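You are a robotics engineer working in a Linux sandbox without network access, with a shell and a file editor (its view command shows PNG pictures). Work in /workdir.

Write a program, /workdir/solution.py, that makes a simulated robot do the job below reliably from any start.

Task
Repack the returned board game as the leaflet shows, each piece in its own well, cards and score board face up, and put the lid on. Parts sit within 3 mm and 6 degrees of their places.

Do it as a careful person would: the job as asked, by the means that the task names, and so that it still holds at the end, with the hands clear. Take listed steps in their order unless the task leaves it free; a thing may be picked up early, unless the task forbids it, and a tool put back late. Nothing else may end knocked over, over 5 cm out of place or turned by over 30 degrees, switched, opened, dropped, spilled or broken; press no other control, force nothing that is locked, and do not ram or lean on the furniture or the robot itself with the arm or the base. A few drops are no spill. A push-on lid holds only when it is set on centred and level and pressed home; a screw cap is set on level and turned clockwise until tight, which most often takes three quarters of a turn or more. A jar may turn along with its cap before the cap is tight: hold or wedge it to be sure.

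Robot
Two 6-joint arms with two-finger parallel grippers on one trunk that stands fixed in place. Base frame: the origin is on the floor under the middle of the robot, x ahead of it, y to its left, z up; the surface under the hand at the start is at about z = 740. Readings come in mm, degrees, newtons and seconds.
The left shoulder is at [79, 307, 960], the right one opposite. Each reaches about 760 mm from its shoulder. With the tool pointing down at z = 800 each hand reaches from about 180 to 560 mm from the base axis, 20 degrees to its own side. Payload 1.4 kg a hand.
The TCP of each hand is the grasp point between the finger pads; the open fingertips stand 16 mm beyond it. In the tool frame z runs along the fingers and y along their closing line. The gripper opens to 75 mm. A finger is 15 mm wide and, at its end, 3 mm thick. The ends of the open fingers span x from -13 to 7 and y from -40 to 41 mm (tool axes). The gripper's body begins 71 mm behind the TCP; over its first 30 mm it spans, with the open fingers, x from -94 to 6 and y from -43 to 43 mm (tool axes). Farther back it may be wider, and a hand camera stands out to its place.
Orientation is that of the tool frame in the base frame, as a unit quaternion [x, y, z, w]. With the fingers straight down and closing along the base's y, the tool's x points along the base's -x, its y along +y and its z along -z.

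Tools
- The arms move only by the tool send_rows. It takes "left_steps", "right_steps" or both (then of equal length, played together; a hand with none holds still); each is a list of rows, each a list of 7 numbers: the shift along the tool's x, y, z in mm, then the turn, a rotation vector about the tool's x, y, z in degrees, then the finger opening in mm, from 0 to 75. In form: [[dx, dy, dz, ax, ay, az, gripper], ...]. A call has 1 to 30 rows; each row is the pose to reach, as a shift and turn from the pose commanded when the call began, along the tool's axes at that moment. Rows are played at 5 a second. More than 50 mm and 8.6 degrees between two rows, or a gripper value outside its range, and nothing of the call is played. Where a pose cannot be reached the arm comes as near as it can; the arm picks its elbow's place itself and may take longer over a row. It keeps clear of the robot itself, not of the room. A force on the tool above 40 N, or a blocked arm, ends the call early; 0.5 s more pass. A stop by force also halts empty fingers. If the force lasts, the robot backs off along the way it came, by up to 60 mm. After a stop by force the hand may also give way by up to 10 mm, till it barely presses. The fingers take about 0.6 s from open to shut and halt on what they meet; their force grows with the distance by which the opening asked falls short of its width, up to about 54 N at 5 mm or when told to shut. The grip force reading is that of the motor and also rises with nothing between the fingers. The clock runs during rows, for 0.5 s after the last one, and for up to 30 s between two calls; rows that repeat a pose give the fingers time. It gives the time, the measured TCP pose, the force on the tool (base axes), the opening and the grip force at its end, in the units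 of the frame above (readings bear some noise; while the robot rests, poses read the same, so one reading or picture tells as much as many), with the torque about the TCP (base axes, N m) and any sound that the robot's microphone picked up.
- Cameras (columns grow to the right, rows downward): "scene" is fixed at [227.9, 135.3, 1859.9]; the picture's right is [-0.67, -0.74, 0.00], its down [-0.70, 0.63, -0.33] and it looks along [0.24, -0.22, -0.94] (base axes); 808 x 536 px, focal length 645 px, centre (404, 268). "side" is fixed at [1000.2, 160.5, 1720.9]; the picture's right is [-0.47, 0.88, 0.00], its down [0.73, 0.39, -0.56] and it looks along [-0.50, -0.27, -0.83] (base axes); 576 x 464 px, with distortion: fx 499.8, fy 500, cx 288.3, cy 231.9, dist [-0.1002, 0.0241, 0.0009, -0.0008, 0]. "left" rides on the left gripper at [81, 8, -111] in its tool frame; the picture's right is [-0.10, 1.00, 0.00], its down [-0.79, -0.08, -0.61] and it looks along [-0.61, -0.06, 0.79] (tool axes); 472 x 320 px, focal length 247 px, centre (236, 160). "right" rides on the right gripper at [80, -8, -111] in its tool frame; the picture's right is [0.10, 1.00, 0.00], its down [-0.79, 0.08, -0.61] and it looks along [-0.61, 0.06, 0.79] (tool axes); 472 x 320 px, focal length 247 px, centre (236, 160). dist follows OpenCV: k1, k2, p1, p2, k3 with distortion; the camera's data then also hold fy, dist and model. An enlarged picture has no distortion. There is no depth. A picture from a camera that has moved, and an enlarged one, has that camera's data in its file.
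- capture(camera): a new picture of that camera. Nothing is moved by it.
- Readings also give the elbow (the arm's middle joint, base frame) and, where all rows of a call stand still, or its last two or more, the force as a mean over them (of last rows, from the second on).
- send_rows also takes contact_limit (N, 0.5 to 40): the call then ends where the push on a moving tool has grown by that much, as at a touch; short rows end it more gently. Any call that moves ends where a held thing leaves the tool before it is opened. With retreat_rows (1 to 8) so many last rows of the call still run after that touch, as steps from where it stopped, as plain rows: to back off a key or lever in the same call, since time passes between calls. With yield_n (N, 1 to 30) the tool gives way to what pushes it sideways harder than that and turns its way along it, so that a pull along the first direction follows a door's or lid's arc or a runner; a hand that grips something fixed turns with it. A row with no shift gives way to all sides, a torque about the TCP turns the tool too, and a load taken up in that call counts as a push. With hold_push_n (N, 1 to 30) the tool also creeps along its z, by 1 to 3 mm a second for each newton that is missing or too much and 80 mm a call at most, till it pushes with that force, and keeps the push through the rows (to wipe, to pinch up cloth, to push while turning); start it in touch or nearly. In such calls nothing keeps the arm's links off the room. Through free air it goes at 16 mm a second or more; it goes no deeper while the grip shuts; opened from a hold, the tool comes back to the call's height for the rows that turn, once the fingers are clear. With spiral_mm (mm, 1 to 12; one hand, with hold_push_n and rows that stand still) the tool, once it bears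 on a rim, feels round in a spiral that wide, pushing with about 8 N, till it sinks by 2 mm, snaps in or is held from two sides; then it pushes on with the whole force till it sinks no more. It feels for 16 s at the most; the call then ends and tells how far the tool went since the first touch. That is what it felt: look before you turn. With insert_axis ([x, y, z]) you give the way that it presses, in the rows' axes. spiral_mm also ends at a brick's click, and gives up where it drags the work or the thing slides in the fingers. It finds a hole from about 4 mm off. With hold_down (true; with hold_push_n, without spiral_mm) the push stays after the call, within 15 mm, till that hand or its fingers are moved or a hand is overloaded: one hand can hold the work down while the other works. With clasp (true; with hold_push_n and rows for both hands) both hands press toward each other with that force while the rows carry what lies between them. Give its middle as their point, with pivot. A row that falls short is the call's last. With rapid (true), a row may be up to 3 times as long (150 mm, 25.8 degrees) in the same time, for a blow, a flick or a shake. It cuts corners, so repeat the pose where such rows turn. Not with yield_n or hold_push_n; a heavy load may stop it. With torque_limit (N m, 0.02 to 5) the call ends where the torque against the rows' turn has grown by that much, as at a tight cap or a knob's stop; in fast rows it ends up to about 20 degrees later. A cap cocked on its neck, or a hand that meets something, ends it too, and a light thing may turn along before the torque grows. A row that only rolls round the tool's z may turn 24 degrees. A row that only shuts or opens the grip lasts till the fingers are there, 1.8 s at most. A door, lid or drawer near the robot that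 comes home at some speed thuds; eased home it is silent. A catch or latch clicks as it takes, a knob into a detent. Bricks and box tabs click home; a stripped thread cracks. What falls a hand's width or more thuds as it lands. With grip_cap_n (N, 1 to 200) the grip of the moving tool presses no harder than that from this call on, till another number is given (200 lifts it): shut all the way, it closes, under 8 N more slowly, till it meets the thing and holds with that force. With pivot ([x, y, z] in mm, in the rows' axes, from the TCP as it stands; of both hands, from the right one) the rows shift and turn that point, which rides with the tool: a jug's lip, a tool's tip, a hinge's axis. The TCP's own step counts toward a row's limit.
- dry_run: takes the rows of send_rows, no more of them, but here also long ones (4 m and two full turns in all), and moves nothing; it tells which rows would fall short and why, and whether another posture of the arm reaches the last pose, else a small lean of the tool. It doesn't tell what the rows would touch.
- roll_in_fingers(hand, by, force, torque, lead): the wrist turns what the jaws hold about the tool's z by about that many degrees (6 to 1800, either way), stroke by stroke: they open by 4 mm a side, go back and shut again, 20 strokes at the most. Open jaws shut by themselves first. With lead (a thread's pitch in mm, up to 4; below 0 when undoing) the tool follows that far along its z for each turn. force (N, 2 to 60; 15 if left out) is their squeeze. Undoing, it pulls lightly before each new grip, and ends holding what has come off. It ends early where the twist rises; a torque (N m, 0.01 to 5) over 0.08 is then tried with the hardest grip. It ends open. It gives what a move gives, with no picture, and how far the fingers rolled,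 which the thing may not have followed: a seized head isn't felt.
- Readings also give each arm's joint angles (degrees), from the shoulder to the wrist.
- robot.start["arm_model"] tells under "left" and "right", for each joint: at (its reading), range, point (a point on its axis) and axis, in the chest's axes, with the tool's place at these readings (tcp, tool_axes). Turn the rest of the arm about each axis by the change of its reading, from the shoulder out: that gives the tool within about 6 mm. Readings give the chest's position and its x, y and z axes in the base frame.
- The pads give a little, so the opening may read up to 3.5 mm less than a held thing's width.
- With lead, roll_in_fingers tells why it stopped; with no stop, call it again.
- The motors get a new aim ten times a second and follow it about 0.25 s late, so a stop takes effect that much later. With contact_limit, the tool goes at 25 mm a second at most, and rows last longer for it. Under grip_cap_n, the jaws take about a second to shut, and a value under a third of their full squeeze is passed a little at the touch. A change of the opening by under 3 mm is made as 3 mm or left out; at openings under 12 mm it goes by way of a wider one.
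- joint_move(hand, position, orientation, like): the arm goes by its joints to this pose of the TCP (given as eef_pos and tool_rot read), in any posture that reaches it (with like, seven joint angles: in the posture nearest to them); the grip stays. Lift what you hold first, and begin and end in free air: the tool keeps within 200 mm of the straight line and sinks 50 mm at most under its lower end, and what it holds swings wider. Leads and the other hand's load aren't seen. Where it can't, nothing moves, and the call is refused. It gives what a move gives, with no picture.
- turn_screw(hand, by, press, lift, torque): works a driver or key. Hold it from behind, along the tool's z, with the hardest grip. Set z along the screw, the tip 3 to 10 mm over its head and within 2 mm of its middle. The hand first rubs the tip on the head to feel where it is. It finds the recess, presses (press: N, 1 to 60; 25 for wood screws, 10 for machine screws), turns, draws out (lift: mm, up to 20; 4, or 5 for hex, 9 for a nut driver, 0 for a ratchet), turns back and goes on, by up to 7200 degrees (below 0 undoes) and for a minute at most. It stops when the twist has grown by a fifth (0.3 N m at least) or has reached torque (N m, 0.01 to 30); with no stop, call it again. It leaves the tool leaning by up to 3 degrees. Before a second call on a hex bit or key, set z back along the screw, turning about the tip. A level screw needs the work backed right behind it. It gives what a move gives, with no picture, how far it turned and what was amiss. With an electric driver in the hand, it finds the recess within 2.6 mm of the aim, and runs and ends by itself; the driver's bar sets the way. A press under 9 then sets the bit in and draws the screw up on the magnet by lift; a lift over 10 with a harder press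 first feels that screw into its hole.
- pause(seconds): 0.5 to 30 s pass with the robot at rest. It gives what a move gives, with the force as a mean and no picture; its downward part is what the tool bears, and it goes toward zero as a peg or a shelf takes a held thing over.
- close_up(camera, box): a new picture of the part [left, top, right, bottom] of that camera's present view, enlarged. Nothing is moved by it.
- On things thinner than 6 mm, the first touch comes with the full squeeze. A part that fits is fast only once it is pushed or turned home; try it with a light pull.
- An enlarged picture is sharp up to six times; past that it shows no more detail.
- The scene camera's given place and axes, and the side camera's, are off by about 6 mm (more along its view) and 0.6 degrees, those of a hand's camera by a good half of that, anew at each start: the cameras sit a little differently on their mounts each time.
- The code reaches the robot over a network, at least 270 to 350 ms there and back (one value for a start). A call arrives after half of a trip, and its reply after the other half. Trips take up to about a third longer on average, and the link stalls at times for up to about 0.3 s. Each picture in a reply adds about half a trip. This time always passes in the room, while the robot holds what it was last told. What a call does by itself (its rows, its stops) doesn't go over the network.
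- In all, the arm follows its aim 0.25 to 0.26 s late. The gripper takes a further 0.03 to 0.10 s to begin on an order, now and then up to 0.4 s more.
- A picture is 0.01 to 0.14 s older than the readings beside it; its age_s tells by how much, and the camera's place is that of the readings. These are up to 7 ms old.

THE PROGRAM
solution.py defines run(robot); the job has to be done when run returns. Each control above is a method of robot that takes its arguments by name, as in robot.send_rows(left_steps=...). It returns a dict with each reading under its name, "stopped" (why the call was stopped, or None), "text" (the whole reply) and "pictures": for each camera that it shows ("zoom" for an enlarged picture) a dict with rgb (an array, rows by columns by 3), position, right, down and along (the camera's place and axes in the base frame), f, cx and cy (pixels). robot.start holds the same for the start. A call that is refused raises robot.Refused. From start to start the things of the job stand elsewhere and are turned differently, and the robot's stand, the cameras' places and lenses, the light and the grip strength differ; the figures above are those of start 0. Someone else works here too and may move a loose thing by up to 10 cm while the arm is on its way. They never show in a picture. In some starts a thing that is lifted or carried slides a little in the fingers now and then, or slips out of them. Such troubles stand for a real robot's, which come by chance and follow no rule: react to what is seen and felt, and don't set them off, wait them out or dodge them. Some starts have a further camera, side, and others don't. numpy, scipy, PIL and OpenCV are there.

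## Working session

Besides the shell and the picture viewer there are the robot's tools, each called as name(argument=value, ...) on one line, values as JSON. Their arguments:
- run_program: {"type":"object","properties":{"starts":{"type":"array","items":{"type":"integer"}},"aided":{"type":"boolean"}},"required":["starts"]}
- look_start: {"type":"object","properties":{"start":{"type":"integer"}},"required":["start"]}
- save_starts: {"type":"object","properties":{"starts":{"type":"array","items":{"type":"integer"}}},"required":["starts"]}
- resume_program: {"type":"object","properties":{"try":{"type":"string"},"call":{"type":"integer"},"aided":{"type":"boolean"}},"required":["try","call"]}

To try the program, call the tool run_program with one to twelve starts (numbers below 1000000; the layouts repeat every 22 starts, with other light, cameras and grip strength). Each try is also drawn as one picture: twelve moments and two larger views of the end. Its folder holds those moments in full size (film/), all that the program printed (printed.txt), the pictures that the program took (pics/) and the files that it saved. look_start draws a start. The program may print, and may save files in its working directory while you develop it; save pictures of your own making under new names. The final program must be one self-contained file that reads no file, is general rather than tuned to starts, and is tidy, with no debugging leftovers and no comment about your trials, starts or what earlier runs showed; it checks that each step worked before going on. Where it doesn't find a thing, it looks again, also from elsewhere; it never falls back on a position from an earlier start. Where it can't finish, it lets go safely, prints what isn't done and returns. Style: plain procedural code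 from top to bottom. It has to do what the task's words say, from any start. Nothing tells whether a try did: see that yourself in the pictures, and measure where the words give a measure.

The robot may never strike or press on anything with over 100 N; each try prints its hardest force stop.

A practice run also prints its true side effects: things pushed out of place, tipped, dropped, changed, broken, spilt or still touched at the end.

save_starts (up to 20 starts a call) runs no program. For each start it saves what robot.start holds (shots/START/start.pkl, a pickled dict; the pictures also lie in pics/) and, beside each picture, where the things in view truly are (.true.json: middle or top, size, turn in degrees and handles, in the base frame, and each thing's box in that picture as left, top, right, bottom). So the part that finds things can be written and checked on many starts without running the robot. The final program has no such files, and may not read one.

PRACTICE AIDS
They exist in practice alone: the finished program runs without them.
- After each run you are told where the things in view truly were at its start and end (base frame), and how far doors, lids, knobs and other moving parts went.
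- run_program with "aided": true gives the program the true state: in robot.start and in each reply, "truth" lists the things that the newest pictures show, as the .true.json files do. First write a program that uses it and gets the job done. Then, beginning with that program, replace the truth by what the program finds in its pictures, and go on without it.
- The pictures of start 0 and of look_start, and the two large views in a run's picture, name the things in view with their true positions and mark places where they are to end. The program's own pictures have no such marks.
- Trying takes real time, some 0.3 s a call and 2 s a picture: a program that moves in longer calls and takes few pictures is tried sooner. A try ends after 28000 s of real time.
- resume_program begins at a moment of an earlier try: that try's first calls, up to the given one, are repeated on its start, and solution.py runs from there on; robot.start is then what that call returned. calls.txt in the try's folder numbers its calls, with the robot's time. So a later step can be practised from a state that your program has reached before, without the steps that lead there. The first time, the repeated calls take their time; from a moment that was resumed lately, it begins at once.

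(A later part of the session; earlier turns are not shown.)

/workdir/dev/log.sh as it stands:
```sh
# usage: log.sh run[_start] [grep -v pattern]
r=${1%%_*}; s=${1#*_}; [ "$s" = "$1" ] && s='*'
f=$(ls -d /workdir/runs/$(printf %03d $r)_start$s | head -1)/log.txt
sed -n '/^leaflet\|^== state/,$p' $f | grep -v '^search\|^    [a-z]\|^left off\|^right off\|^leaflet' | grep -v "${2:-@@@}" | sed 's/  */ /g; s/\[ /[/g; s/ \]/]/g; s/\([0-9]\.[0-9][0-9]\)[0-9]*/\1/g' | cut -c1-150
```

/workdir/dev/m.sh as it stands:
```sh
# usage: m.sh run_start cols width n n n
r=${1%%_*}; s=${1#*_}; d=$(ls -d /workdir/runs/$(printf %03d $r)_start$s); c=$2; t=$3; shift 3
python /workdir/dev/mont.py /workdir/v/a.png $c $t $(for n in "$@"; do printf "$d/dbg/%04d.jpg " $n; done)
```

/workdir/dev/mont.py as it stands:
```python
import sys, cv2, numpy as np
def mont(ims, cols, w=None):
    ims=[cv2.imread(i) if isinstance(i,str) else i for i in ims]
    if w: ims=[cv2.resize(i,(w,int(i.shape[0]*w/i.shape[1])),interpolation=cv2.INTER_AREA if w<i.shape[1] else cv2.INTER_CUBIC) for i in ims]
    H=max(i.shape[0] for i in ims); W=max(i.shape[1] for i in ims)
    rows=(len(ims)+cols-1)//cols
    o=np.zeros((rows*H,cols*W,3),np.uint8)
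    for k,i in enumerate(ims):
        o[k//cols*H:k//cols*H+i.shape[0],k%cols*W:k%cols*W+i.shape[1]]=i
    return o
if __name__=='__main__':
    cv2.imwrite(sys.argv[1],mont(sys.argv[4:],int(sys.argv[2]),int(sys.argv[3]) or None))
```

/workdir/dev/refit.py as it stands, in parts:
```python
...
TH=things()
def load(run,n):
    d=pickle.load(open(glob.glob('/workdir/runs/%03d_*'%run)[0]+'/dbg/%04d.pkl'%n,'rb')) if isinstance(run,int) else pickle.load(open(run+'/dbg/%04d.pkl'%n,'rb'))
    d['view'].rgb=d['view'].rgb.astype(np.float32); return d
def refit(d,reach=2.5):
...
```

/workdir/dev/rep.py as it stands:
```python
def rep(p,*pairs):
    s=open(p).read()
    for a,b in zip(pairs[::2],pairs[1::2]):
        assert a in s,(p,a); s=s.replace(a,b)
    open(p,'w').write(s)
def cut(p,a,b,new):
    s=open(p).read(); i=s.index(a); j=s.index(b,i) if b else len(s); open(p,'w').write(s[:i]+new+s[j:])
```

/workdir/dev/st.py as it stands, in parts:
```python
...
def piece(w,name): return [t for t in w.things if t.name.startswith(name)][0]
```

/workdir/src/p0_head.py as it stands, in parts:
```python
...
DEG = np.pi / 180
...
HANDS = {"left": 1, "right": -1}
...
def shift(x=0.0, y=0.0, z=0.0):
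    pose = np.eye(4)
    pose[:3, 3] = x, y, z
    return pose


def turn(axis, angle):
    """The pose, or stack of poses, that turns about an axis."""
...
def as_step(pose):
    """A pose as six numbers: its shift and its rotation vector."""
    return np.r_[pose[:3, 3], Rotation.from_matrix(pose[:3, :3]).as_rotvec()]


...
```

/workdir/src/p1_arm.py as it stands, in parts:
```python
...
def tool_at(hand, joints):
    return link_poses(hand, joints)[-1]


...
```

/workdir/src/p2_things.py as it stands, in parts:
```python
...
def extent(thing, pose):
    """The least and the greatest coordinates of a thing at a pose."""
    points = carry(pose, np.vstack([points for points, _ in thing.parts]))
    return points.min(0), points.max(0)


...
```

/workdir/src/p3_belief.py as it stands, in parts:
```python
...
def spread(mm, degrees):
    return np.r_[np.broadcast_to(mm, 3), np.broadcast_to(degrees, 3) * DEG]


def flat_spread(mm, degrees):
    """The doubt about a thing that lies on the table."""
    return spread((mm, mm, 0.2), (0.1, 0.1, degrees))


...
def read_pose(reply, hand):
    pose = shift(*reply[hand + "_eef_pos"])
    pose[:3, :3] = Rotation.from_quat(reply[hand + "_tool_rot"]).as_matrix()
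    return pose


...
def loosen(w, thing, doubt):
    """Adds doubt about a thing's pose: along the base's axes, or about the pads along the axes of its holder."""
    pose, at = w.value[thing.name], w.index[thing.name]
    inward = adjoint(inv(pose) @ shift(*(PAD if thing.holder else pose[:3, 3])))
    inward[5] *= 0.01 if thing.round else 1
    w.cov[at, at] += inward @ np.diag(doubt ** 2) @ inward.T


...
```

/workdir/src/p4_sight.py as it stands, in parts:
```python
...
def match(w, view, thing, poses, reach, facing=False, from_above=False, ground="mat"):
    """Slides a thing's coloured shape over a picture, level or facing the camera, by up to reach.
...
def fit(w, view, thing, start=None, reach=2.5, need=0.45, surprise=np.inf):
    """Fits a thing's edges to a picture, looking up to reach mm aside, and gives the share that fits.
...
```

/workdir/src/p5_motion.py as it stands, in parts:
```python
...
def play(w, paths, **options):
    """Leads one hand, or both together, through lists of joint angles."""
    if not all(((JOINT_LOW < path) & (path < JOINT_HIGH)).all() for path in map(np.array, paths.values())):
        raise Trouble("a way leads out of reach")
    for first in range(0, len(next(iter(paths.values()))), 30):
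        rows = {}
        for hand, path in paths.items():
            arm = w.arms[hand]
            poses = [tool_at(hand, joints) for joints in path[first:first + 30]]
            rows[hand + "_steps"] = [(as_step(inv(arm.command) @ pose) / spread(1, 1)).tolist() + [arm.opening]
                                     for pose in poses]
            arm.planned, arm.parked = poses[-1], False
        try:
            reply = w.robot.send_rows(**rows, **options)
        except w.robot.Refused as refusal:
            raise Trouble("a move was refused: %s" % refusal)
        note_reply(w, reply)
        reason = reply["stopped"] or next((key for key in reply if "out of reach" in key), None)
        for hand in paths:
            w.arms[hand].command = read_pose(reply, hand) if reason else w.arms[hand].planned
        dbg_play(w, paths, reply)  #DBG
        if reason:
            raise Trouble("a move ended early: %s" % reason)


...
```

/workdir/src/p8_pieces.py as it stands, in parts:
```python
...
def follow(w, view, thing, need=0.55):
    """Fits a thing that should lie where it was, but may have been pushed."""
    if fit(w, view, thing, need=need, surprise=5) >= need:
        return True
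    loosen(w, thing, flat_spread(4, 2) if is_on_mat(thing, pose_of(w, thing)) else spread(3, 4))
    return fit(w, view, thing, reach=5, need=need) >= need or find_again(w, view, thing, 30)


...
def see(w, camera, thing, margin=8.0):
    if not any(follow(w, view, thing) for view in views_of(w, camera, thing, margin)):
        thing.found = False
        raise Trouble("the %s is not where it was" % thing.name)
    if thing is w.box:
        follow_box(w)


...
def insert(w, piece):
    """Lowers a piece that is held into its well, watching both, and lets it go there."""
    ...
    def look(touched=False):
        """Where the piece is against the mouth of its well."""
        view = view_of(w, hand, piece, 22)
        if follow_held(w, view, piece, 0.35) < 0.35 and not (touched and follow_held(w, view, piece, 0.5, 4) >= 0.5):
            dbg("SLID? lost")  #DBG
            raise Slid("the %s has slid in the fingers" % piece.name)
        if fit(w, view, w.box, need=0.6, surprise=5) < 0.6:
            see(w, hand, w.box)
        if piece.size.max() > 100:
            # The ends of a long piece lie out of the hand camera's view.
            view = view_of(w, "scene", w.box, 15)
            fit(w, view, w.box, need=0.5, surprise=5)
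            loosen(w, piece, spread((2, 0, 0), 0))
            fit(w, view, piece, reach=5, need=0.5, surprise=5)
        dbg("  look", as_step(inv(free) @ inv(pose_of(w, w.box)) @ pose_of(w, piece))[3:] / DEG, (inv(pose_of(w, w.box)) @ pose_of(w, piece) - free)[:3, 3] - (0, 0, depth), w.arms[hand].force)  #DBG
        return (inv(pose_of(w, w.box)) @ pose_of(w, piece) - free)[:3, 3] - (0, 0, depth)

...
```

```bash
cd /workdir && cat > dev/e.py <<'E'
from rep import *
rep('src/p5_motion.py','''        rows = {}
        for hand, path in paths.items():
            arm = w.arms[hand]
            poses = [tool_at(hand, joints) for joints in path[first:first + 30]]
            rows[hand + "_steps"] = [(as_step(inv(arm.command) @ pose) / spread(1, 1)).tolist() + [arm.opening]
                                     for pose in poses]
            arm.planned, arm.parked = poses[-1], False
''','''        ways = {hand: [tool_at(hand, joints) for joints in path[first:first + 30]] for hand, path in paths.items()}
        rows = {hand + "_steps": [(as_step(inv(w.arms[hand].command) @ pose) / spread(1, 1)).tolist() + [w.arms[hand].opening]
                                  for pose in way] for hand, way in ways.items()}
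''','''        for hand in paths:
            w.arms[hand].command = read_pose(reply, hand) if reason else w.arms[hand].planned
''','''        # A call that ends early leaves both hands commanded to where they are.
        for hand in HANDS if reason else ways:
            w.arms[hand].command, w.arms[hand].parked = read_pose(reply, hand) if reason else ways[hand][-1], False
''')
rep('src/p8_pieces.py','''        if fit(w, view, w.box, need=0.6, surprise=5) < 0.6:
            see(w, hand, w.box)
''','''        if touched:
            loosen(w, w.box, flat_spread(0.7, 0.25))
        if fit(w, view, w.box, need=0.6, surprise=3.5) < 0.6:
            see(w, hand, w.box)
''','''    if fit(w, view, thing, need=need, surprise=5) >= need:
        return True
''','''    if fit(w, view, thing, need=need, surprise=3.5 if thing is w.box else 5) >= need:
        return True
''')
E
PYTHONPATH=dev python dev/e.py && cat src/p6_search.py
```

```text
# ---------------------------------------------------------------- finding the things

WORK_MIDDLE, WORK_HALF = np.array([505.0, 0]), np.array([350.0, 640])
TILTS = [turn(Z, way) @ turn(Y, tilt * DEG) @ turn(Z, -way) for tilt, count in ((0, 1), (18, 6), (36, 9)) for way in around(count)]
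LOOKOUTS = (("left", 560, 280), ("left", 330, 330), ("right", 600, -330), ("right", 330, -300),
            ("left", 420, 20), ("right", 640, -20), ("left", 700, 420))


def lying_ways(thing, rest, place, fineness, coarsest=15 * DEG):
    """Poses of a thing at rest at a place, turned every way that makes a difference."""
    upright = abs(rest[2, 2]) > 0.99
    if upright and thing.round:
        return on_table(*place[:2]) @ rest[None]
    span = 2 * np.pi / (len(thing.turns) if upright else len(thing.turns) // len(EVERY_WAY))
    step = min(fineness / thing.size.max(), coarsest)
    return on_table(*place[:2]) @ turn(Z, around(int(span / step), span)) @ rest


def is_taken(w, place):
    """Whether a thing that has been found already stands at a place."""
    return any(gaps(np.r_[place[:2], pose[2, 3]], (pose, half)) < 4
               for pose, half in solids_of(w, [thing for thing in w.things if not thing.holder]))


def best_match(w, view, thing, rest, near, reach):
    """The score and the pose of a thing at rest within reach of a pose."""
    if thing.size.max() > 100:
        poses = shift(*near[:3, 3]) @ turn(Z, np.arange(-8, 9, 2) * DEG) @ shift(*-near[:3, 3]) @ near
    else:
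        poses = lying_ways(thing, rest, near[:3, 3], 6)
    return match(w, view, thing, poses, reach)[0]


def tipping(thing, pose, other):
    """The least angle by which a thing has to be tipped from one pose to lie as in another."""
    return np.arccos(np.clip(((pose @ thing.turns)[:, 2, :3] @ other[2, :3]).max(), -1, 1))


def rest_of(thing, pose):
    """The way of lying on the table that is most like a pose."""
    return min(thing.rests, key=lambda rest: tipping(thing, pose, rest))


def is_on_mat(thing, pose):
    rest = rest_of(thing, pose)
    return pose[2, 3] < TABLE + rest[2, 3] + 4 and tipping(thing, pose, rest) < 8 * DEG


def is_in_box(w, pose):
    return w.box.found and gaps(pose[:3, 3], (pose_of(w, w.box), w.box.size / 2 + (0, 0, 50))) < 0


def best_start(w, view, thing, starts, doubt, reach):
    """Takes a thing to be at that one of several poses from which most of its edges fit, and gives that fit's share."""
    results = []
    for start in starts:
        suppose(w, thing, start, doubt, thing.holder)
        share = fit(w, view, thing, reach=reach, need=np.inf, surprise=3)
        results.append((thing.support * share ** 0.3, share, start))
    _, share, start = max(results, key=lambda result: result[0])
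    suppose(w, thing, start, doubt, thing.holder)
    return share


def settle_on(w, view, thing, matches):
    """Takes a thing to lie at that one of some matched poses where its edges fit best, unless that is doubtful."""
    score = max(score for score, _ in matches)
    starts = [pose for other, pose in matches if other > score - 0.15]
    best_start(w, view, thing, starts[0] @ turn(Z, around(2)) if thing is w.box else starts, flat_spread(6, 3), 5)
    pose, large = pose_of(w, thing), thing.size.max() > 100
    suppose(w, thing, pose, flat_spread(20, 10))
    if fit(w, view, thing, reach=4 if large else 2.5, need=0.4) < (0.4 if large else 0.5):
        suppose(w, thing, pose, flat_spread(5, 4))
        thing.found = large or score > 0.75


def search(w, view, wanted):
    """Looks for things all over a picture, and takes a closer look at each likely place."""
    hints = [(score, thing, rest, pose) for thing in wanted for rest in thing.rests
             for score, pose in match(w, view, thing, lying_ways(thing, rest, WORK_MIDDLE, 20), WORK_HALF, from_above=True)
             if score > 0.25]
    hints.sort(key=lambda hint: -hint[0] - hint[1].size.max() / 500)
    tried = []
    for _, thing, _, pose in hints:
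        place = pose[:3, 3]
        if thing.found or is_taken(w, place) or any(thing is other and norm(place - at) < 12 for other, at in tried):
            continue
        large = thing.size.max() > 100
        rivals = {other.name: (other, near) for _, other, _, near in hints[::-1]
                  if not other.found and norm(near[:2, 3] - place[:2]) < 12 and (other.size.max() > 100) == large}
        tried += [(other, place) for other, _ in rivals.values()]
        close = take_close_view(w, view.camera, carry(pose, block(*thing.size)), 34)
        results = [(other, [best_match(w, close, other, rest, near, 14 if large else 24) for rest in other.rests])
                   for other, near in reversed(rivals.values())]
        winner, matches = max(results, key=lambda result: max(score for score, _ in result[1]))
        dbg("search", view.camera, thing.name, place, "->", winner.name, [(o.name, [round(s, 2) for s, _ in m]) for o, m in results])  #DBG
        matches = [(score, pose) for score, pose in matches if score > (0.4 if large else 0.56) and not is_taken(w, pose[:3, 3])]
        if matches:
            settle_on(w, close, winner, matches)


def table_colours(w, points):
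    """The colours that the last overview shows at points of the table, and whether it shows them."""
    pixels = project(w.overview, carry(inv(w.value["scene"]), np.c_[points, np.full(len(points), TABLE)]))
    return sample(w.overview, pixels[None])[0], in_sight(w.overview, pixels, [], 1)


def find_leaflet(w):
    """Marks off the leaflet's stand: the large pale patch at the far side of the table."""
    grid = np.stack(np.meshgrid(np.arange(620, 900, 5.0), np.arange(-560, 560, 5.0), indexing="ij"), -1)
    rgb, seen = table_colours(w, grid.reshape(-1, 2))
    paper = (likeness(w.overview, rgb, "grey") > 0.5) & seen
    for pose, half in solids_of(w, w.things):
        paper &= gaps(np.c_[grid.reshape(-1, 2), np.full(len(rgb), pose[2, 3])], (pose, half)) > 8
    paper = cv2.morphologyEx(paper.reshape(grid.shape[:2]).astype(np.uint8), cv2.MORPH_OPEN, np.ones((2, 2), np.uint8))
    count, labels, stats, _ = cv2.connectedComponentsWithStats(paper)
    w.leaflet = shift(870, 0, TABLE + 150), np.array([150.0, 400, 150])
    if count > 1 and stats[1:, cv2.CC_STAT_AREA].max() > 300:
        sheet = labels == 1 + stats[1:, cv2.CC_STAT_AREA].argmax()
        front = grid[sheet.argmax(0), np.arange(sheet.shape[1])][sheet.any(0)]
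        slants = np.tan(np.arange(-25, 26) * DEG)
        slant = slants[np.argmin([np.mean(x - x.min()) for x in front[:, 0] - slants[:, None] * front[:, 1]])]
        axes = turn(Z, -np.arctan(slant))
        local = front @ axes[:2, :2]
        edge = np.percentile(local[:, 0], 20)
        low, high = local[local[:, 0] < edge + 40, 1].min(), local[local[:, 0] < edge + 40, 1].max()
        w.leaflet = axes @ shift(edge + 146, (low + high) / 2, TABLE + 150), np.array([150, (high - low) / 2 + 8, 150])


def still_there(w, thing):
    """Whether a thing lies where it did; a closer look decides where the overview shows the colour of the mat."""
    pose, view = pose_of(w, thing), w.overview
    outline = project(view, carry(inv(w.value["scene"]) @ pose, thing.parts[0][0]))
    outline = outline[hull(outline)[0]]
    inside = np.vstack([outline.mean(0) + share * (outline - outline.mean(0)) for share in (0.3, 0.55, 0.8)])
    clear = in_sight(view, inside, hand_outlines(w, view), 4)
    mat = (likeness(view, sample(view, inside[None]), "mat") * clear).mean()
    dbg("  there", thing.name, round(float(mat), 2)) if mat > (0.25 if thing.size.max() > 100 else 0.45) else None  #DBG
    if mat < (0.25 if thing.size.max() > 100 else 0.45):
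        return True
    return fit(w, view_of(w, "scene", thing, 20), thing, reach=5, need=0.5) >= 0.5


def survey(w):
    """Parks the arms, checks that the loose things are where they were, and looks for those that are not."""
    for hand in HANDS:
        park(w, hand)
    w.overview = take_view(w, "scene")
    loose = [thing for thing in w.things if not thing.packed and not thing.holder]
    for thing in loose:
        thing.found = thing.found and still_there(w, thing)
        if thing.die and not thing.found:
            thing.lines = []
    search(w, w.overview, [thing for thing in loose if not thing.found and not thing.doubted])
    follow_box(w)
    if w.leaflet is None:
        find_leaflet(w)
    if not w.calibrated and w.box.found:
        calibrate(w)
    for piece in w.pieces:
        if w.box.found and not piece.found and pose_of(w, piece)[2, 3] > 0:
            search_near(w, piece, pose_of(w, piece)[:2, 3])
    for hand, x, y in LOOKOUTS:
        if all(thing.found for thing in loose):
            break
        park(w, other_hand(hand))
        if go_and_see(w, hand, np.array([x, y, TABLE]), (400, 460)):
            search(w, take_view(w, hand), [thing for thing in loose if not thing.found])
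    for piece in w.pieces:
        piece.doubted = False
        for base in (w.box, w.lid, w.pieces[-1]):
            if w.box.found and base.found and not base.packed and not piece.found:
                search_near(w, piece, pose_of(w, base)[:2, 3])


def other_hand(hand):
    return "left" if hand == "right" else "right"


def follow_box(w):
    """Keeps the packed pieces with the box."""
    for piece in w.pieces:
        if piece.packed:
            suppose(w, piece, nearest_turn(piece, pose_of(w, w.box) @ piece.seat, pose_of(w, piece)), spread(1, 2))


def is_seated(w, camera, piece):
    """Looks whether a piece lies in its well. A die on its edge has much the same outline, so its pips must show too."""
    seat = nearest_turn(piece, piece.seat, inv(pose_of(w, w.box)) @ pose_of(w, piece))
    view = take_close_view(w, camera, carry(pose_of(w, w.box) @ seat, block(*piece.size)), 14)
    fit(w, view, w.box, need=0.5, surprise=5)
    suppose(w, piece, pose_of(w, w.box) @ seat, spread((1, 1, 0.7), (1, 1, 2)))
    share = fit(w, view, piece, reach=3, need=0.6)
    piece.found = piece.packed = share >= 0.6 and is_in_well(w, piece) and (not piece.die or read_pips(w, view, piece))
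    dbg("SEAT", piece.name, piece.packed, round(share, 2), (inv(pose_of(w, w.box)) @ pose_of(w, piece) - seat)[:3, 3])  #DBG
    return piece.packed


def is_in_well(w, piece):
    pose = inv(pose_of(w, w.box)) @ pose_of(w, piece)
    level = tipping(piece, pose, piece.seat) < min(5 * DEG, 5.6 / piece.size.max())
    return level and (np.abs(pose - piece.seat)[:3, 3] < (3, 3, 2)).all()


def look_from_new_side(w, point, sides):
    """Takes a hand's camera to see a point from another side than those in the list, and gives that hand."""
    options = []
    for hand in HANDS:
        tools, costs = viewpoints(w, hand, point, (200, 250, 330))
        eyes = (tools @ w.value[hand])[:, :3, 3]
        costs = costs + norm(eyes - point, axis=1) / 100 + w.arms[hand].parked + 3 * bool(held_by(w, hand))
        costs += sum(4 * ramp(norm(eyes - side, axis=1), 140, 40) for side in sides)
        options += [(cost, hand, tool, eye) for cost, tool, eye in zip(costs, tools, eyes)]
    if not options:
        return None
    _, hand, tool, eye = cheapest(*options)
    sides.append(eye)
    take_over(w, hand)
    travel(w, hand, tool, 3)
    return hand


def is_explained(w, view, piece, pose):
    """Whether another piece shows a piece's colour where that would be in a picture."""
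    to_camera = inv(camera_belief(w, view.camera)[0])
    pixel, own = project(view, (to_camera @ pose)[None, :3, 3]), piece.parts[0][1].replace("mint", "green")
    return any(outside(pixel, project(view, carry(to_camera @ pose_of(w, other), points)))[0] < 4
               for other in w.pieces if other.found and other is not piece for points, colour in other.parts + other.marks
               if colour and colour.replace("mint", "green") == own)


def search_near(w, piece, place):
    """Looks from close by for a piece that may lie anyhow about a place: in the box, or on another thing."""
    point, sides = np.r_[place, TABLE + INSERT_TOP], []
    by_box = norm(place - pose_of(w, w.box)[:2, 3]) < 150
    for _ in range(3):
        hand = look_from_new_side(w, point, sides)
        if not hand:
            return
        if by_box:
            see(w, hand, w.box)
            if is_seated(w, hand, piece):
                return
        view = take_view(w, hand)
        hints = [hint for rest in piece.rests for hint in
                 match(w, view, piece, raised(lying_ways(piece, rest, place, 8), INSERT_TOP), 120, ground="any")]
        hints = [hint for hint in hints if hint[0] > 0.3 and not is_explained(w, view, piece, hint[1])]
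        if not hints:
            continue
        score, pose = max(hints, key=lambda hint: hint[0])
        view = take_close_view(w, hand, carry(pose, block(*piece.size)), 18)
        level = np.concatenate([lying_ways(piece, rest, (0, 0), 8, 22 * DEG) for rest in piece.rests])
        level[:, :3, 3] = 0
        starts = [match(w, view, piece, shift(*pose[:3, 3]) @ tilt @ level, 14, True, ground="any")[0][1] for tilt in TILTS]
        share = best_start(w, view, piece, starts, spread(14, 12), 3.5)
        dbg("NEAR", piece.name, round(score, 2), round(share, 2), pose_of(w, piece)[:3, 3], pose_of(w, piece)[:3, 2])  #DBG
        if share >= 0.55:
            fit(w, view, piece, reach=3.5)
            hand = look_from_new_side(w, pose_of(w, piece)[:3, 3], sides)
            if hand and by_box:
                see(w, hand, w.box)
            if hand and follow(w, view_of(w, hand, piece, 18), piece):
                dbg("NEAR", piece.name, pose_of(w, piece)[:3, 3], pose_of(w, piece)[:3, 2])  #DBG
                if not is_in_well(w, piece) or is_seated(w, hand, piece):
                    return
        piece.found = False


# ---------------------------------------------------------------- measuring the robot's own errors

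def calibrate(w):
    """Looks at the box from several postures of each arm, and at the fingertips."""
    views = []
    for hand in HANDS:
        middle = pose_of(w, w.box)[:3, 3] + (0, 0, 30)
        tools, cost = viewpoints(w, hand, middle, (270, 330, 400), (-18, 0, 18), 48)
        if not len(tools):
            continue
        joints = true_joints(w, hand, tools) * (2, 1, 1, 1, 1.5, 0.6)
        chosen = [int(np.argmin(cost))]
        while len(chosen) < 6:
            chosen.append(int(np.argmax(norm(joints[:, None] - joints[chosen], axis=2).min(1) - 0.4 * cost)))
        for k in chosen[:1] + sorted(chosen[1:], key=lambda k: joints[k, 5]):
            try:
                travel(w, hand, tools[k], 3)
            except Trouble:
                continue
            view = take_view(w, hand)
            score, start = best_match(w, view, w.box, np.eye(4), pose_of(w, w.box), 45)
            if score > 0.2 and fit(w, view, w.box, start, 7, 0.6) >= 0.6:
                views.append((view, w.arms[hand].lead))
        park(w, hand)
    if len(views) < 4:
        w.box.found = False
        raise Trouble("the hands do not see the box where it was")
    # The first fits began far from the truth, so the same pictures are weighed once more.
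    known = {thing.name: pose_of(w, thing) for thing in w.things if thing.found}
    w.cov = w.first_cov.copy()
    for thing in w.things:
        if thing.found:
            suppose(w, thing, known[thing.name], flat_spread(10, 3))
    for view, lead in views:
        note_joints(w, view.camera, view.joints)
        w.arms[view.camera].lead = lead
        fit(w, view, w.box, reach=5, need=0.6)
    for hand in HANDS:
        note_joints(w, hand, PARKED)
        measure_fingers(w, hand)
    fit(w, view_of(w, "scene", w.box, 20), w.box, reach=6, need=0.6)
    w.calibrated = True


def measure_fingers(w, hand):
    """Finds where the camera sits on the hand, from the fingertips in its pictures."""
    for y in (300, 200, 400):
        travel(w, hand, on_table(330, y * HANDS[hand]) @ shift(z=170) @ DOWN)
        shares = []
        for opening in (70, 30):
            set_fingers(w, hand, opening, 3)
            pieces = hand_pieces(w.arms[hand].width + 0.2)
            tips = new_thing(None, (40, 40, 40), list(zip(pieces, ("dark", "dark", None, None))), holder=hand)
            view = take_close_view(w, hand, carry(tool_pose(w, hand), np.vstack(pieces[:2])), 8)
            shares.append(fit(w, view, tips, reach=9, need=0.7))
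        if min(shares) >= 0.7:
            break
    park(w, hand)
```

```bash
cd /workdir && sh dev/m.sh 50_24 3 420 173 177 180 && cp v/a.png v/b.png && sh dev/log.sh 50_40 | grep -B1 "SEAT timer" | grep fit
```

```text
 fit 195 left timer f509 n121 share 0.58 step [-1.37 -2.86 0.5] [0.73 0.01 -1.59] chi 3.0 REJECT
 fit 198 right timer f610 n102 share 0.67 step [-1.8 -1.83 0.67] [-1.68 -0.01 -2.44] chi 3.1 
 fit 321 left timer f812 n106 share 0.47 step [-1.26 -2.48 1.11] [-3.55 -0.01 -2.13] chi 4.8 REJECT
 fit 335 left timer f990 n88 share 0.52 step [-1.3 -1.99 2.14] [-1.84 0.02 -0.62] chi 4.1 REJECT
 fit 340 left timer f727 n89 share 0.63 step [-1.53 -2.39 2.79] [-3.54 -0. -2.15] chi 5.9 
 fit 343 right timer f643 n91 share 0.76 step [-1.48 -0.97 0.58] [-1.59 0.01 -2.46] chi 2.7 
 fit 352 right timer f753 n33 share 0.91 step [-0.41 -2.44 0.11] [-3.43 -0.02 -1.44] chi 4.2 
```

```bash
cd /workdir && sh dev/m.sh 50_40 3 420 195 198 321 335 340 343 && python - <<'E'
from PIL import Image
a=Image.open('/workdir/v/a.png').convert('RGB');b=Image.open('/workdir/v/b.png').convert('RGB')
c=Image.new('RGB',(max(a.width,b.width),a.height+b.height));c.paste(a,(0,0));c.paste(b,(0,a.height));c.save('/workdir/v/c.png');print(c.size)
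E
```

```text
(1260, 852)
```

View /workdir/v/c.png

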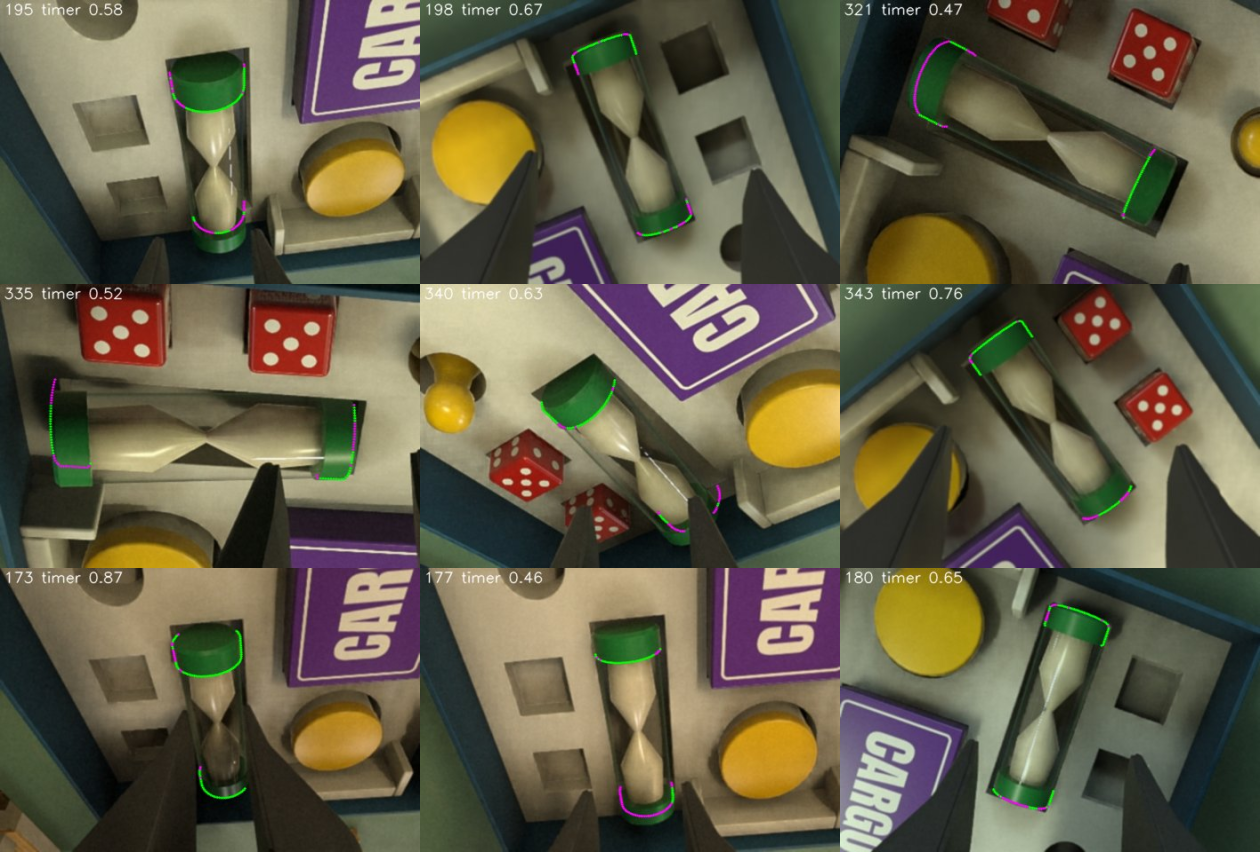

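```bash
cd /workdir && sh dev/m.sh 50_40 2 640 335 340 343 352; sed -n '/^def new_pieces/,/^def box_edges/p' src/p2_things.py; grep -n "INSERT_TOP\|BOX_TOP =" src/p2_things.py | head -5
```

```text
def new_pieces():
    """What goes into the box, in the leaflet's order."""
    pawns = [new_pawn(colour, x) for colour, x in (("green", -85), ("red", -54), ("blue", -23), ("yellow", 8))]
    return [new_cards("orange", -64), new_cards("purple", 14), new_tub(), new_timer(),
            new_die("first die", 46), new_die("second die", 82), *pawns, new_board()]


def nearest_turn(thing, pose, like):
    """Of the poses in which a thing looks just as it does at one, that which is turned most like another."""
    poses = pose @ thing.turns
    return poses[np.argmax((poses[:, :3, :3] * like[:3, :3]).sum((1, 2)))]


def extent(thing, pose):
    """The least and the greatest coordinates of a thing at a pose."""
    points = carry(pose, np.vstack([points for points, _ in thing.parts]))
    return points.min(0), points.max(0)


def rectangle_edge(x, y, z, half_x, half_y):
    """Points round a level rectangle, each with its outward direction."""
    rows = []
    for out, along, depth, length in (((1, 0), (0, 1), half_x, half_y), ((0, 1), (1, 0), half_y, half_x)):
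        places = np.linspace(3 - length, length - 3, int(length / 2) + 1)
        rows += [(x + s * depth * out[0] + t * along[0], y + s * depth * out[1] + t * along[1], z,
                  s * out[0], s * out[1], 0) for s in (1, -1) for t in places]
    return np.array(rows)


def box_edges(pieces):
4:INSERT_TOP, FENCE_TOP, WELL_GAP = 22.0, 45.0, 1.2
36:                   rests=[shift(z=size[2] / 2)], turns=np.eye(4)[None], grips=[], seat=None, rim=INSERT_TOP,
122:    insert = np.array([(0, 0, INSERT_TOP / 2), (BOX_X - WALL, BOX_Y - WALL, INSERT_TOP / 2)])
170:            wells.append(np.c_[out * half_x + (x, y, INSERT_TOP), out])
172:            wells.append(rectangle_edge(x, y, INSERT_TOP, half_x, half_y))
```

View /workdir/v/a.png

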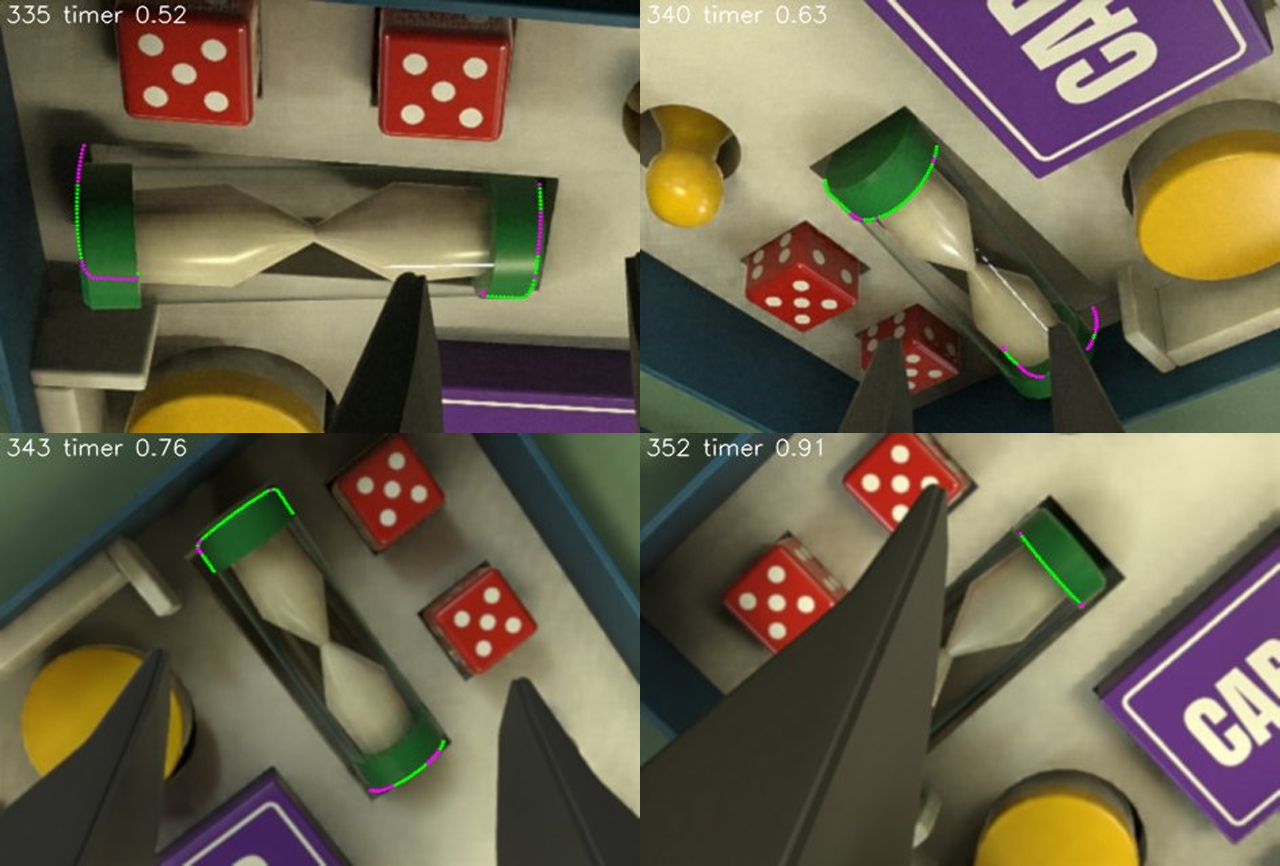

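```bash
cd /workdir && cat dev/refit.py; sed -n '/^def dbg_fit/,/^def dbg_play/p' dev/dbg.py; sed -n '1,125p' src/p2_things.py; cat runs/04[4-9]*/log.txt runs/050*/log.txt runs/037*/log.txt | grep "SEAT timer" | awk '{print $3,$4}' | tr '\n' ';'
```

```text
import sys,pickle,glob; sys.path[:0]=['/workdir','/workdir/dev']
import solution as S; from solution import *
S._D.save=False
def things():
    b=new_box(); P=new_pieces(); b.edges,b.kinds=box_edges(P); return {t.name:t for t in [b,new_lid()]+P}
TH=things()
def load(run,n):
    d=pickle.load(open(glob.glob('/workdir/runs/%03d_*'%run)[0]+'/dbg/%04d.pkl'%n,'rb')) if isinstance(run,int) else pickle.load(open(run+'/dbg/%04d.pkl'%n,'rb'))
    d['view'].rgb=d['view'].rgb.astype(np.float32); return d
def refit(d,reach=2.5):
    t=TH[d['name']]
    S.camera_belief=lambda w,c:(d['camera'],np.zeros((6,6)))
    S.belief=lambda w,n,h:(d['camera']@d['expected'],np.eye(6))
    S.hand_outlines=lambda w,v:d['outlines']; S.solids_of=lambda w,x:d['solids']
    w=Record(cov=d['prior']-np.diag(spread(.08,.05)**2),things=[],arms={},value={})
    s=S.fit(w,d['view'],t,reach=reach,need=2)
    return s,S._D.last,S._D.im
def dbg_fit(w,view,thing,L):
    if L['need']==np.inf and _D.save: return
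    _D.n+=1; _D.last=L
    st=as_step(inv(L['expected'])@L['pose']); R=L['world'][:3,:3]
    dbg('  fit',_D.n,view.camera,thing.name,'f%d n%d share %.2f'%(view.f,len(L['points']),L['share']),'step',R@st[:3],R@st[3:]/DEG,'chi %.1f'%np.sqrt(st@inv(L['prior'])@st),'' if L['share']>=L['need'] else 'REJECT')
    im=np.clip(view.rgb[...,::-1],0,255).astype(np.uint8).copy()
    for u,e,c in zip(project(view,carry(L['pose'],L['points'])),L['errors'],L['clear']):
        cv2.circle(im,(int(u[0]*4-2),int(u[1]*4-2)),3,(0,255,0) if abs(e)<L['tolerance'] and c>.3 else (255,0,255),-1,cv2.LINE_AA,2)
    cv2.putText(im,'%d %s %.2f'%(_D.n,thing.name,L['share']),(4,16),0,.55,(255,255,255),1,cv2.LINE_AA)
    _D.im=im
    if _D.save:
        _os.makedirs('dbg',exist_ok=True); cv2.imwrite('dbg/%04d.jpg'%_D.n,im,[1,85])
        if _D.keep: _pickle.dump(dict(view=Record(**{**view.__dict__,'rgb':np.round(view.rgb).astype(np.uint8)}),name=thing.name,pose=L['pose'],expected=L['expected'],prior=L['prior'],outlines=L['outlines'],camera=L['camera'],solids=L['solids'],share=L['share'],held=thing.holder,width={h:a.width for h,a in w.arms.items()},mount=w.value.get(view.camera)),open('dbg/%04d.pkl'%_D.n,'wb'))
def dbg_play(w,paths,reply):
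# ---------------------------------------------------------------- the game

BOX_X, BOX_Y, BOX_TOP, WALL = 110.0, 75.0, 48.0, 2.0
INSERT_TOP, FENCE_TOP, WELL_GAP = 22.0, 45.0, 1.2
LID_SIZE = np.array([226.0, 156, 32])
EVERY_WAY, LYING, UPSIDE_DOWN = turn(Z, around(24)), turn(Y, 90 * DEG), turn(Y, 180 * DEG)
PIP_SPOTS = np.array([(4.14 * i, 4.14 * j, 9) for i in (-1, 0, 1) for j in (-1, 0, 1)])
BETWEEN_PIPS = PIP_SPOTS[[0, 2, 6, 8]] * (0.5, 0.5, 1)


def block(x, y, z, rounding=0.0):
    """The corner points of a block about the origin."""
    corners = np.array([(i, j, k) for i in (-1, 1) for j in (-1, 1) for k in (-1, 1)])
    if not rounding:
        return corners * (x / 2, y / 2, z / 2)
    ways = np.array([(i, j, k) for i in range(3) for j in range(3) for k in range(3)][1:], float)
    ways = np.unique(np.round(ways / norm(ways, axis=1)[:, None], 3), axis=0)
    return (corners[:, None] * (np.array([x, y, z]) / 2 - rounding + rounding * ways)).reshape(-1, 3)


def lathe(profile):
    """The points of a round body, from pairs of radius and height."""
    angles = around(40)
    return np.vstack([np.c_[r * np.cos(angles), r * np.sin(angles), np.full(40, z)] for r, z in profile])


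def new_thing(name, size, parts, **more):
    """Parts are convex and make the outline; marks are flat colours, and lines printed frames, on top of them.

    Rests are the ways in which the thing lies on a table, turns the ways in which it looks the same.
    A grip is the tool's pose in the thing's frame with the width between the pads. The swivel tells by how many
    degrees the thing may tip sideways between the pads.
    """
    size = np.array(size, float)
    thing = Record(name=name, size=size, parts=parts, marks=[], lines=[], solids=[(np.zeros(3), size / 2)],
                   rests=[shift(z=size[2] / 2)], turns=np.eye(4)[None], grips=[], seat=None, rim=INSERT_TOP,
                   die=False, swivel=0.7, found=False, holder=None, packed=False, doubted=False,
                   tries=0, failures=0, support=0)
    thing.__dict__.update(more)
    thing.round = len(thing.turns) >= len(EVERY_WAY)
    return thing


def grips(height, widths, tilts=(-20, -10, 0, 10, 20, 32, 42, 49, 54.5, 58.5)):
    """Grips with the pads at a height, for each pair of yaw and width and each tilt."""
    return [(shift(z=height) @ turn(Z, yaw * DEG) @ turn(Y, -tilt * DEG) @ DOWN @ shift(*-PAD), width)
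            for yaw, width in widths for tilt in tilts]


def lying_grips(height, width, tilts):
    """Grips on a round thing that lies on its side, with the pads just above its axis."""
    return [(shift(-2.7) @ pose, width) for pose, width in grips(height, [(0, width)], tilts)]


def new_cards(colour, x):
    return new_thing(colour + " cards", (66, 45, 18), [(block(66, 45, 18, 0.8), colour)], seat=shift(x, 32, 23),
                     lines=[(block(60.2, 39.2, 3.6, 1.8) * (1, 1, 0) + (0, 0, 9), "white")],
                     turns=turn(Z, around(2)), grips=grips(5, [(0, 45), (90, 66)]))


def new_tub():
    parts = [(lathe([(18, 5.6), (18, 11.8), (16.8, 13)]), "yellow"), (lathe([(17, -13), (17.8, -12), (17.8, 5.6)]), "grey")]
    from_below = [(UPSIDE_DOWN @ pose, width) for pose, width in grips(7, [(0, 36)], (0, 30, 55))]
    return new_thing("tub", (36, 36, 26), parts, seat=shift(78, 32, 19), turns=EVERY_WAY,
                     rests=[shift(z=13), raised(LYING, 18), raised(UPSIDE_DOWN, 13)],
                     grips=grips(9.5, [(0, 36)]) + lying_grips(2, 36, (66, 90, 114, 135)) + from_below)


def new_timer():
    caps = [(lathe([(11, 28 * s), (11, 34.3 * s), (10.3, 35 * s)]), "mint") for s in (1, -1)]
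    sideways = lying_grips(0, 21, (70, 80, 90, 100, 110, 122, 134, 144))
    return new_thing("timer", (22, 22, 70), caps + [(lathe([(10, -28), (10, 28)]), None)],
                     rests=[shift(z=35), raised(LYING, 11)], seat=shift(62, -17, 21) @ LYING,
                     turns=np.concatenate([EVERY_WAY, EVERY_WAY @ UPSIDE_DOWN]),
                     grips=grips(0, [(0, 21)], (54, 58)) + grips(20, [(0, 21)]) + sideways)


def pips(spots):
    return [(lathe([(1.62, 0)]) + spot, "white") for spot in spots]


def new_die(name, x):
    return new_thing(name, (18, 18, 18), [(block(18, 18, 18, 1.7), "red")], seat=shift(x, -50, 22),
                     turns=turn(Z, around(4)), grips=grips(6, [(0, 18)]),
                     marks=pips(PIP_SPOTS[::2]), die=True)


def new_pawn(colour, x):
    head = [(7 * np.sin(a), 8.6 - 7.4 * np.cos(a)) for a in np.linspace(0.3, np.pi, 12)]
    profiles = [[(8.8, -16), (9, -12), (8.4, -10.5), (6.4, -7)], [(6.4, -7), (5.1, -3)], [(5.1, -3), (4.4, 4)], head]
    from_below = [(UPSIDE_DOWN @ pose, width) for pose, width in grips(13, [(0, 18)], (-15, 0, 20, 42, 55))]
    return new_thing(colour + " pawn", (18, 18, 32), [(lathe(p), colour) for p in profiles], seat=shift(x, -43, 21),
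                     rests=[shift(z=16), raised(turn(Y, 96 * DEG), 7.6)], turns=EVERY_WAY, swivel=9,
                     grips=grips(9, [(0, 14)]) + lying_grips(8.6, 14, (67, 80, 96, 112, 128, 144)) + from_below)


def new_board():
    stripes = [(block(184, 7, 0) + (0, y, 6), colour)
               for y, colour in ((15, "red"), (5, "yellow"), (-5, "green"), (-15, "blue"))]
    return new_thing("score board", (200, 50, 12), [(block(200, 50, 12, 1.4), "tan")], marks=stripes,
                     lines=[stripes[0], stripes[3]], seat=shift(0, 32, 38), rim=FENCE_TOP, grips=grips(3.5, [(0, 50), (180, 50)]))


def new_lid():
    marks = [(block(226, 84, 0) + (0, 36, 16), "tan"), (block(226, 72, 0) + (0, -42, 16), "teal")]
    return new_thing("lid", LID_SIZE, [(block(*LID_SIZE), "teal"), (block(226, 156, 0) + (0, 0, 16), "tan")], marks=marks,
                     seat=shift(z=BOX_TOP + WALL - LID_SIZE[2] / 2), rim=BOX_TOP)


def box_walls(thickness):
    """The blocks that stand above the insert: the walls, made thick outwards, and the fence of the score board."""
    half, walls = thickness / 2, []
    for s in (1, -1):
        walls += [((s * (BOX_X - WALL + half), 0, BOX_TOP / 2), (half, BOX_Y, BOX_TOP / 2)),
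                  ((0, s * (BOX_Y - WALL + half), BOX_TOP / 2), (BOX_X, half, BOX_TOP / 2)),
                  ((s * 104, 32, 34), (3, 31, 12)), ((s * 98, 3.8, 34), (8, 2.6, 12)), ((s * 98, 60.2, 34), (8, 2.6, 12))]
    return np.array(walls, float)


def new_box():
    """The box's frame lies in the middle of its floor, y towards the wells of the cards."""
    insert = np.array([(0, 0, INSERT_TOP / 2), (BOX_X - WALL, BOX_Y - WALL, INSERT_TOP / 2)])
    shell = block(2 * BOX_X, 2 * BOX_Y, BOX_TOP) + (0, 0, BOX_TOP / 2)
    walls = [(x, s * (BOX_Y - 1), 0) for s in (1, -1) for x in (-60, 0, 60)] + [(s * (BOX_X - 1), -35, 90) for s in (1, -1)]
    pinches = [(shift(x, y) @ pose, width) for x, y, yaw in walls
True 0.86;True 0.86;True 0.99;True 0.96;True 0.91;True 0.88;True 0.98;True 0.97;True 0.92;True 0.95;True 0.92;True 0.89;True 0.98;True 0.76;True 0.94;True 0.88;True 0.82;True 0.87;False 0.46;True 0.65;True 0.93;True 0.78;True 0.91;True 0.81;True 0.84;True 0.92;True 0.96;True 0.78;True 0.88;True 0.96;True 0.86;False 0.58;True 0.67;False 0.47;False 0.52;False 0.63;True 0.76;True 0.91;True 0.9;True 0.78;True 0.84;True 0.98;True 0.9;True 0.91;True 0.78;True 0.67;True 0.92;True 0.93;True 0.98;True 0.81;True 0.86;
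```

```bash
cd /workdir && cat > dev/seat.py <<'E'
import sys,re,glob,os; sys.path.insert(0,'/workdir/dev')
from refit import *
def perched(piece,seat):
    low,high=extent(piece,seat); poses=[]
    for k,(axis,sign) in product((0,1),((0,1),(0,-1))):
        pass
    for quarter in range(4):
        side=turn(Z,quarter*90*DEG); length=(high-low)[quarter%2]
        if length>40:
            foot=shift(*seat[:2,3],low[2])@side@shift(-length/2)
            poses.append(foot@shift(2.5)@turn(Y,-np.arcsin((piece.rim-low[2])/length))@inv(foot)@seat)
    return poses
want=sys.argv[1]
for f in sorted(sum((glob.glob('/workdir/runs/%s*/log.txt'%r) for r in sys.argv[2:]),[])):
    last=None
    for l in open(f):
        m=re.match(r'  fit (\d+) \w+ (.*?) f\d',l)
        if m: last=(int(m.group(1)),m.group(2))
        if l.startswith('SEAT') and want in l and last and l[5:].startswith(last[1]):
            d=load(os.path.dirname(f),last[0]); t=TH[d['name']]
            world=d['camera']@d['expected']
            # a box frame in which the piece sits at its seat
            ax=2 if t.name=='timer' else 0
            yaw=np.arctan2(world[1,ax],world[0,ax]); box=shift(*world[:3,3])@turn(Z,yaw)@shift(*-t.seat[:3,3]); seat=inv(box)@world
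            out=[]
            for p in [seat]+perched(t,seat):
                e=dict(d,expected=inv(d['camera'])@box@p)
                s,L,im=refit(e,3); out.append((s,t.support))
            b=max(out[1:],key=lambda o:o[1]*o[0]**.3)
            r=b[1]*b[0]**.3/max(out[0][1]*out[0][0]**.3,1e-3)
            if r>float(os.environ.get('R',0)): print(f[14:25],last[0],l.split(' [')[0][5:],' '.join('%.2f/%d'%o for o in out),'ratio %.2f'%r)
E
python dev/seat.py timer 037 044 050
```

```text
037_start17 142 timer True 0.9 0.90/78 0.35/50 0.47/57 ratio 0.60
037_start17 271 timer True 0.78 0.78/76 0.88/87 0.58/87 ratio 1.19
037_start17 296 timer True 0.84 0.78/35 0.65/45 0.60/54 ratio 1.43
037_start17 327 timer True 0.98 0.98/54 0.78/45 0.84/62 ratio 1.09
037_start19 134 timer True 0.9 0.91/78 0.51/56 0.34/50 ratio 0.60
037_start19 259 timer True 0.91 0.90/78 0.75/114 0.52/78 ratio 1.39
037_start20 146 timer True 0.78 0.78/91 0.53/81 0.39/50 ratio 0.79
037_start20 269 timer True 0.67 0.67/42 0.64/68 0.54/66 ratio 1.60
037_start22 152 timer True 0.92 0.92/72 0.33/48 0.50/60 ratio 0.69
037_start22 274 timer True 0.93 0.93/82 0.50/74 0.83/110 ratio 1.29
037_start28 158 timer True 0.98 0.98/96 0.67/96 0.45/55 ratio 0.89
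037_start28 277 timer True 0.81 0.82/55 0.72/65 0.57/62 ratio 1.14
037_start28 309 timer True 0.86 0.86/67 0.38/60 0.78/115 ratio 1.67
044_start29 163 timer True 0.86 0.91/67 0.27/39 0.42/44 ratio 0.52
044_start29 270 timer True 0.86 0.86/75 0.32/42 0.70/97 ratio 1.21
044_start32 143 timer True 0.99 0.99/92 0.44/54 0.73/105 ratio 1.04
044_start32 271 timer True 0.96 0.95/71 0.85/118 0.97/76 ratio 1.61
044_start32 298 timer True 0.91 0.91/69 0.81/117 0.52/70 ratio 1.64
044_start38 134 timer True 0.88 0.86/72 0.78/101 0.60/64 ratio 1.36
044_start39 144 timer True 0.98 0.98/79 0.38/51 0.52/64 ratio 0.67
044_start39 258 timer True 0.97 0.97/84 0.34/51 0.74/106 ratio 1.17
044_start39 289 timer True 0.92 0.92/92 0.50/72 0.73/108 ratio 1.10
044_start39 316 timer True 0.95 0.95/52 0.98/50 0.78/57 ratio 1.04
044_start39 346 timer True 0.92 0.92/65 0.50/62 0.72/84 ratio 1.20
044_start39 376 timer True 0.89 0.82/58 0.66/59 0.74/89 ratio 1.49
044_start43 152 timer True 0.98 0.99/90 0.44/71 0.47/57 ratio 0.62
044_start43 261 timer True 0.76 0.79/58 0.74/78 0.93/68 ratio 1.31
044_start50 162 timer True 0.94 0.94/82 0.37/44 0.65/93 ratio 1.01
044_start50 317 timer True 0.88 0.88/58 0.58/68 0.35/35 ratio 1.04
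044_start50 349 timer True 0.82 0.82/71 0.62/90 0.34/54 ratio 1.17
044_start50 374 timer True 0.87 0.85/57 0.63/67 0.56/44 ratio 1.07
050_start24 177 timer False 0.46 0.55/53 0.21/32 0.93/113 ratio 2.49
050_start24 180 timer True 0.65 0.65/68 0.56/57 0.77/101 ratio 1.56
050_start24 305 timer True 0.93 0.91/79 0.67/95 0.34/55 ratio 1.10
050_start30 142 timer True 0.78 0.79/78 0.43/54 0.46/73 ratio 0.79
050_start30 271 timer True 0.91 0.91/81 0.41/49 0.77/116 ratio 1.36
050_start31 151 timer True 0.81 0.84/74 0.36/41 0.64/96 ratio 1.20
050_start31 286 timer True 0.84 0.82/71 0.71/71 0.56/82 ratio 1.03
050_start31 317 timer True 0.92 0.91/48 0.65/55 0.85/78 ratio 1.59
050_start33 151 timer True 0.96 0.96/91 0.70/101 0.41/48 ratio 1.01
050_start33 261 timer True 0.78 0.82/70 0.66/98 0.37/56 ratio 1.31
050_start33 286 timer True 0.88 0.88/60 0.75/80 0.46/57 ratio 1.27
050_start36 158 timer True 0.96 0.95/102 0.49/74 0.44/56 ratio 0.59
050_start36 275 timer True 0.86 0.87/85 0.69/102 0.85/93 ratio 1.12
050_start40 195 timer False 0.58 0.57/69 0.23/38 0.94/126 ratio 2.12
050_start40 198 timer True 0.67 0.74/75 0.59/68 0.68/96 ratio 1.25
050_start40 321 timer False 0.47 0.49/52 0.46/65 0.84/109 ratio 2.47
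050_start40 335 timer False 0.52 0.53/47 0.37/46 0.80/98 ratio 2.36
050_start40 340 timer False 0.63 0.63/57 0.15/22 0.96/99 ratio 1.97
050_start40 343 timer True 0.76 0.76/69 0.48/45 0.84/97 ratio 1.45
050_start40 352 timer True 0.91 0.91/30 0.53/35 0.00/0 ratio 0.99
```

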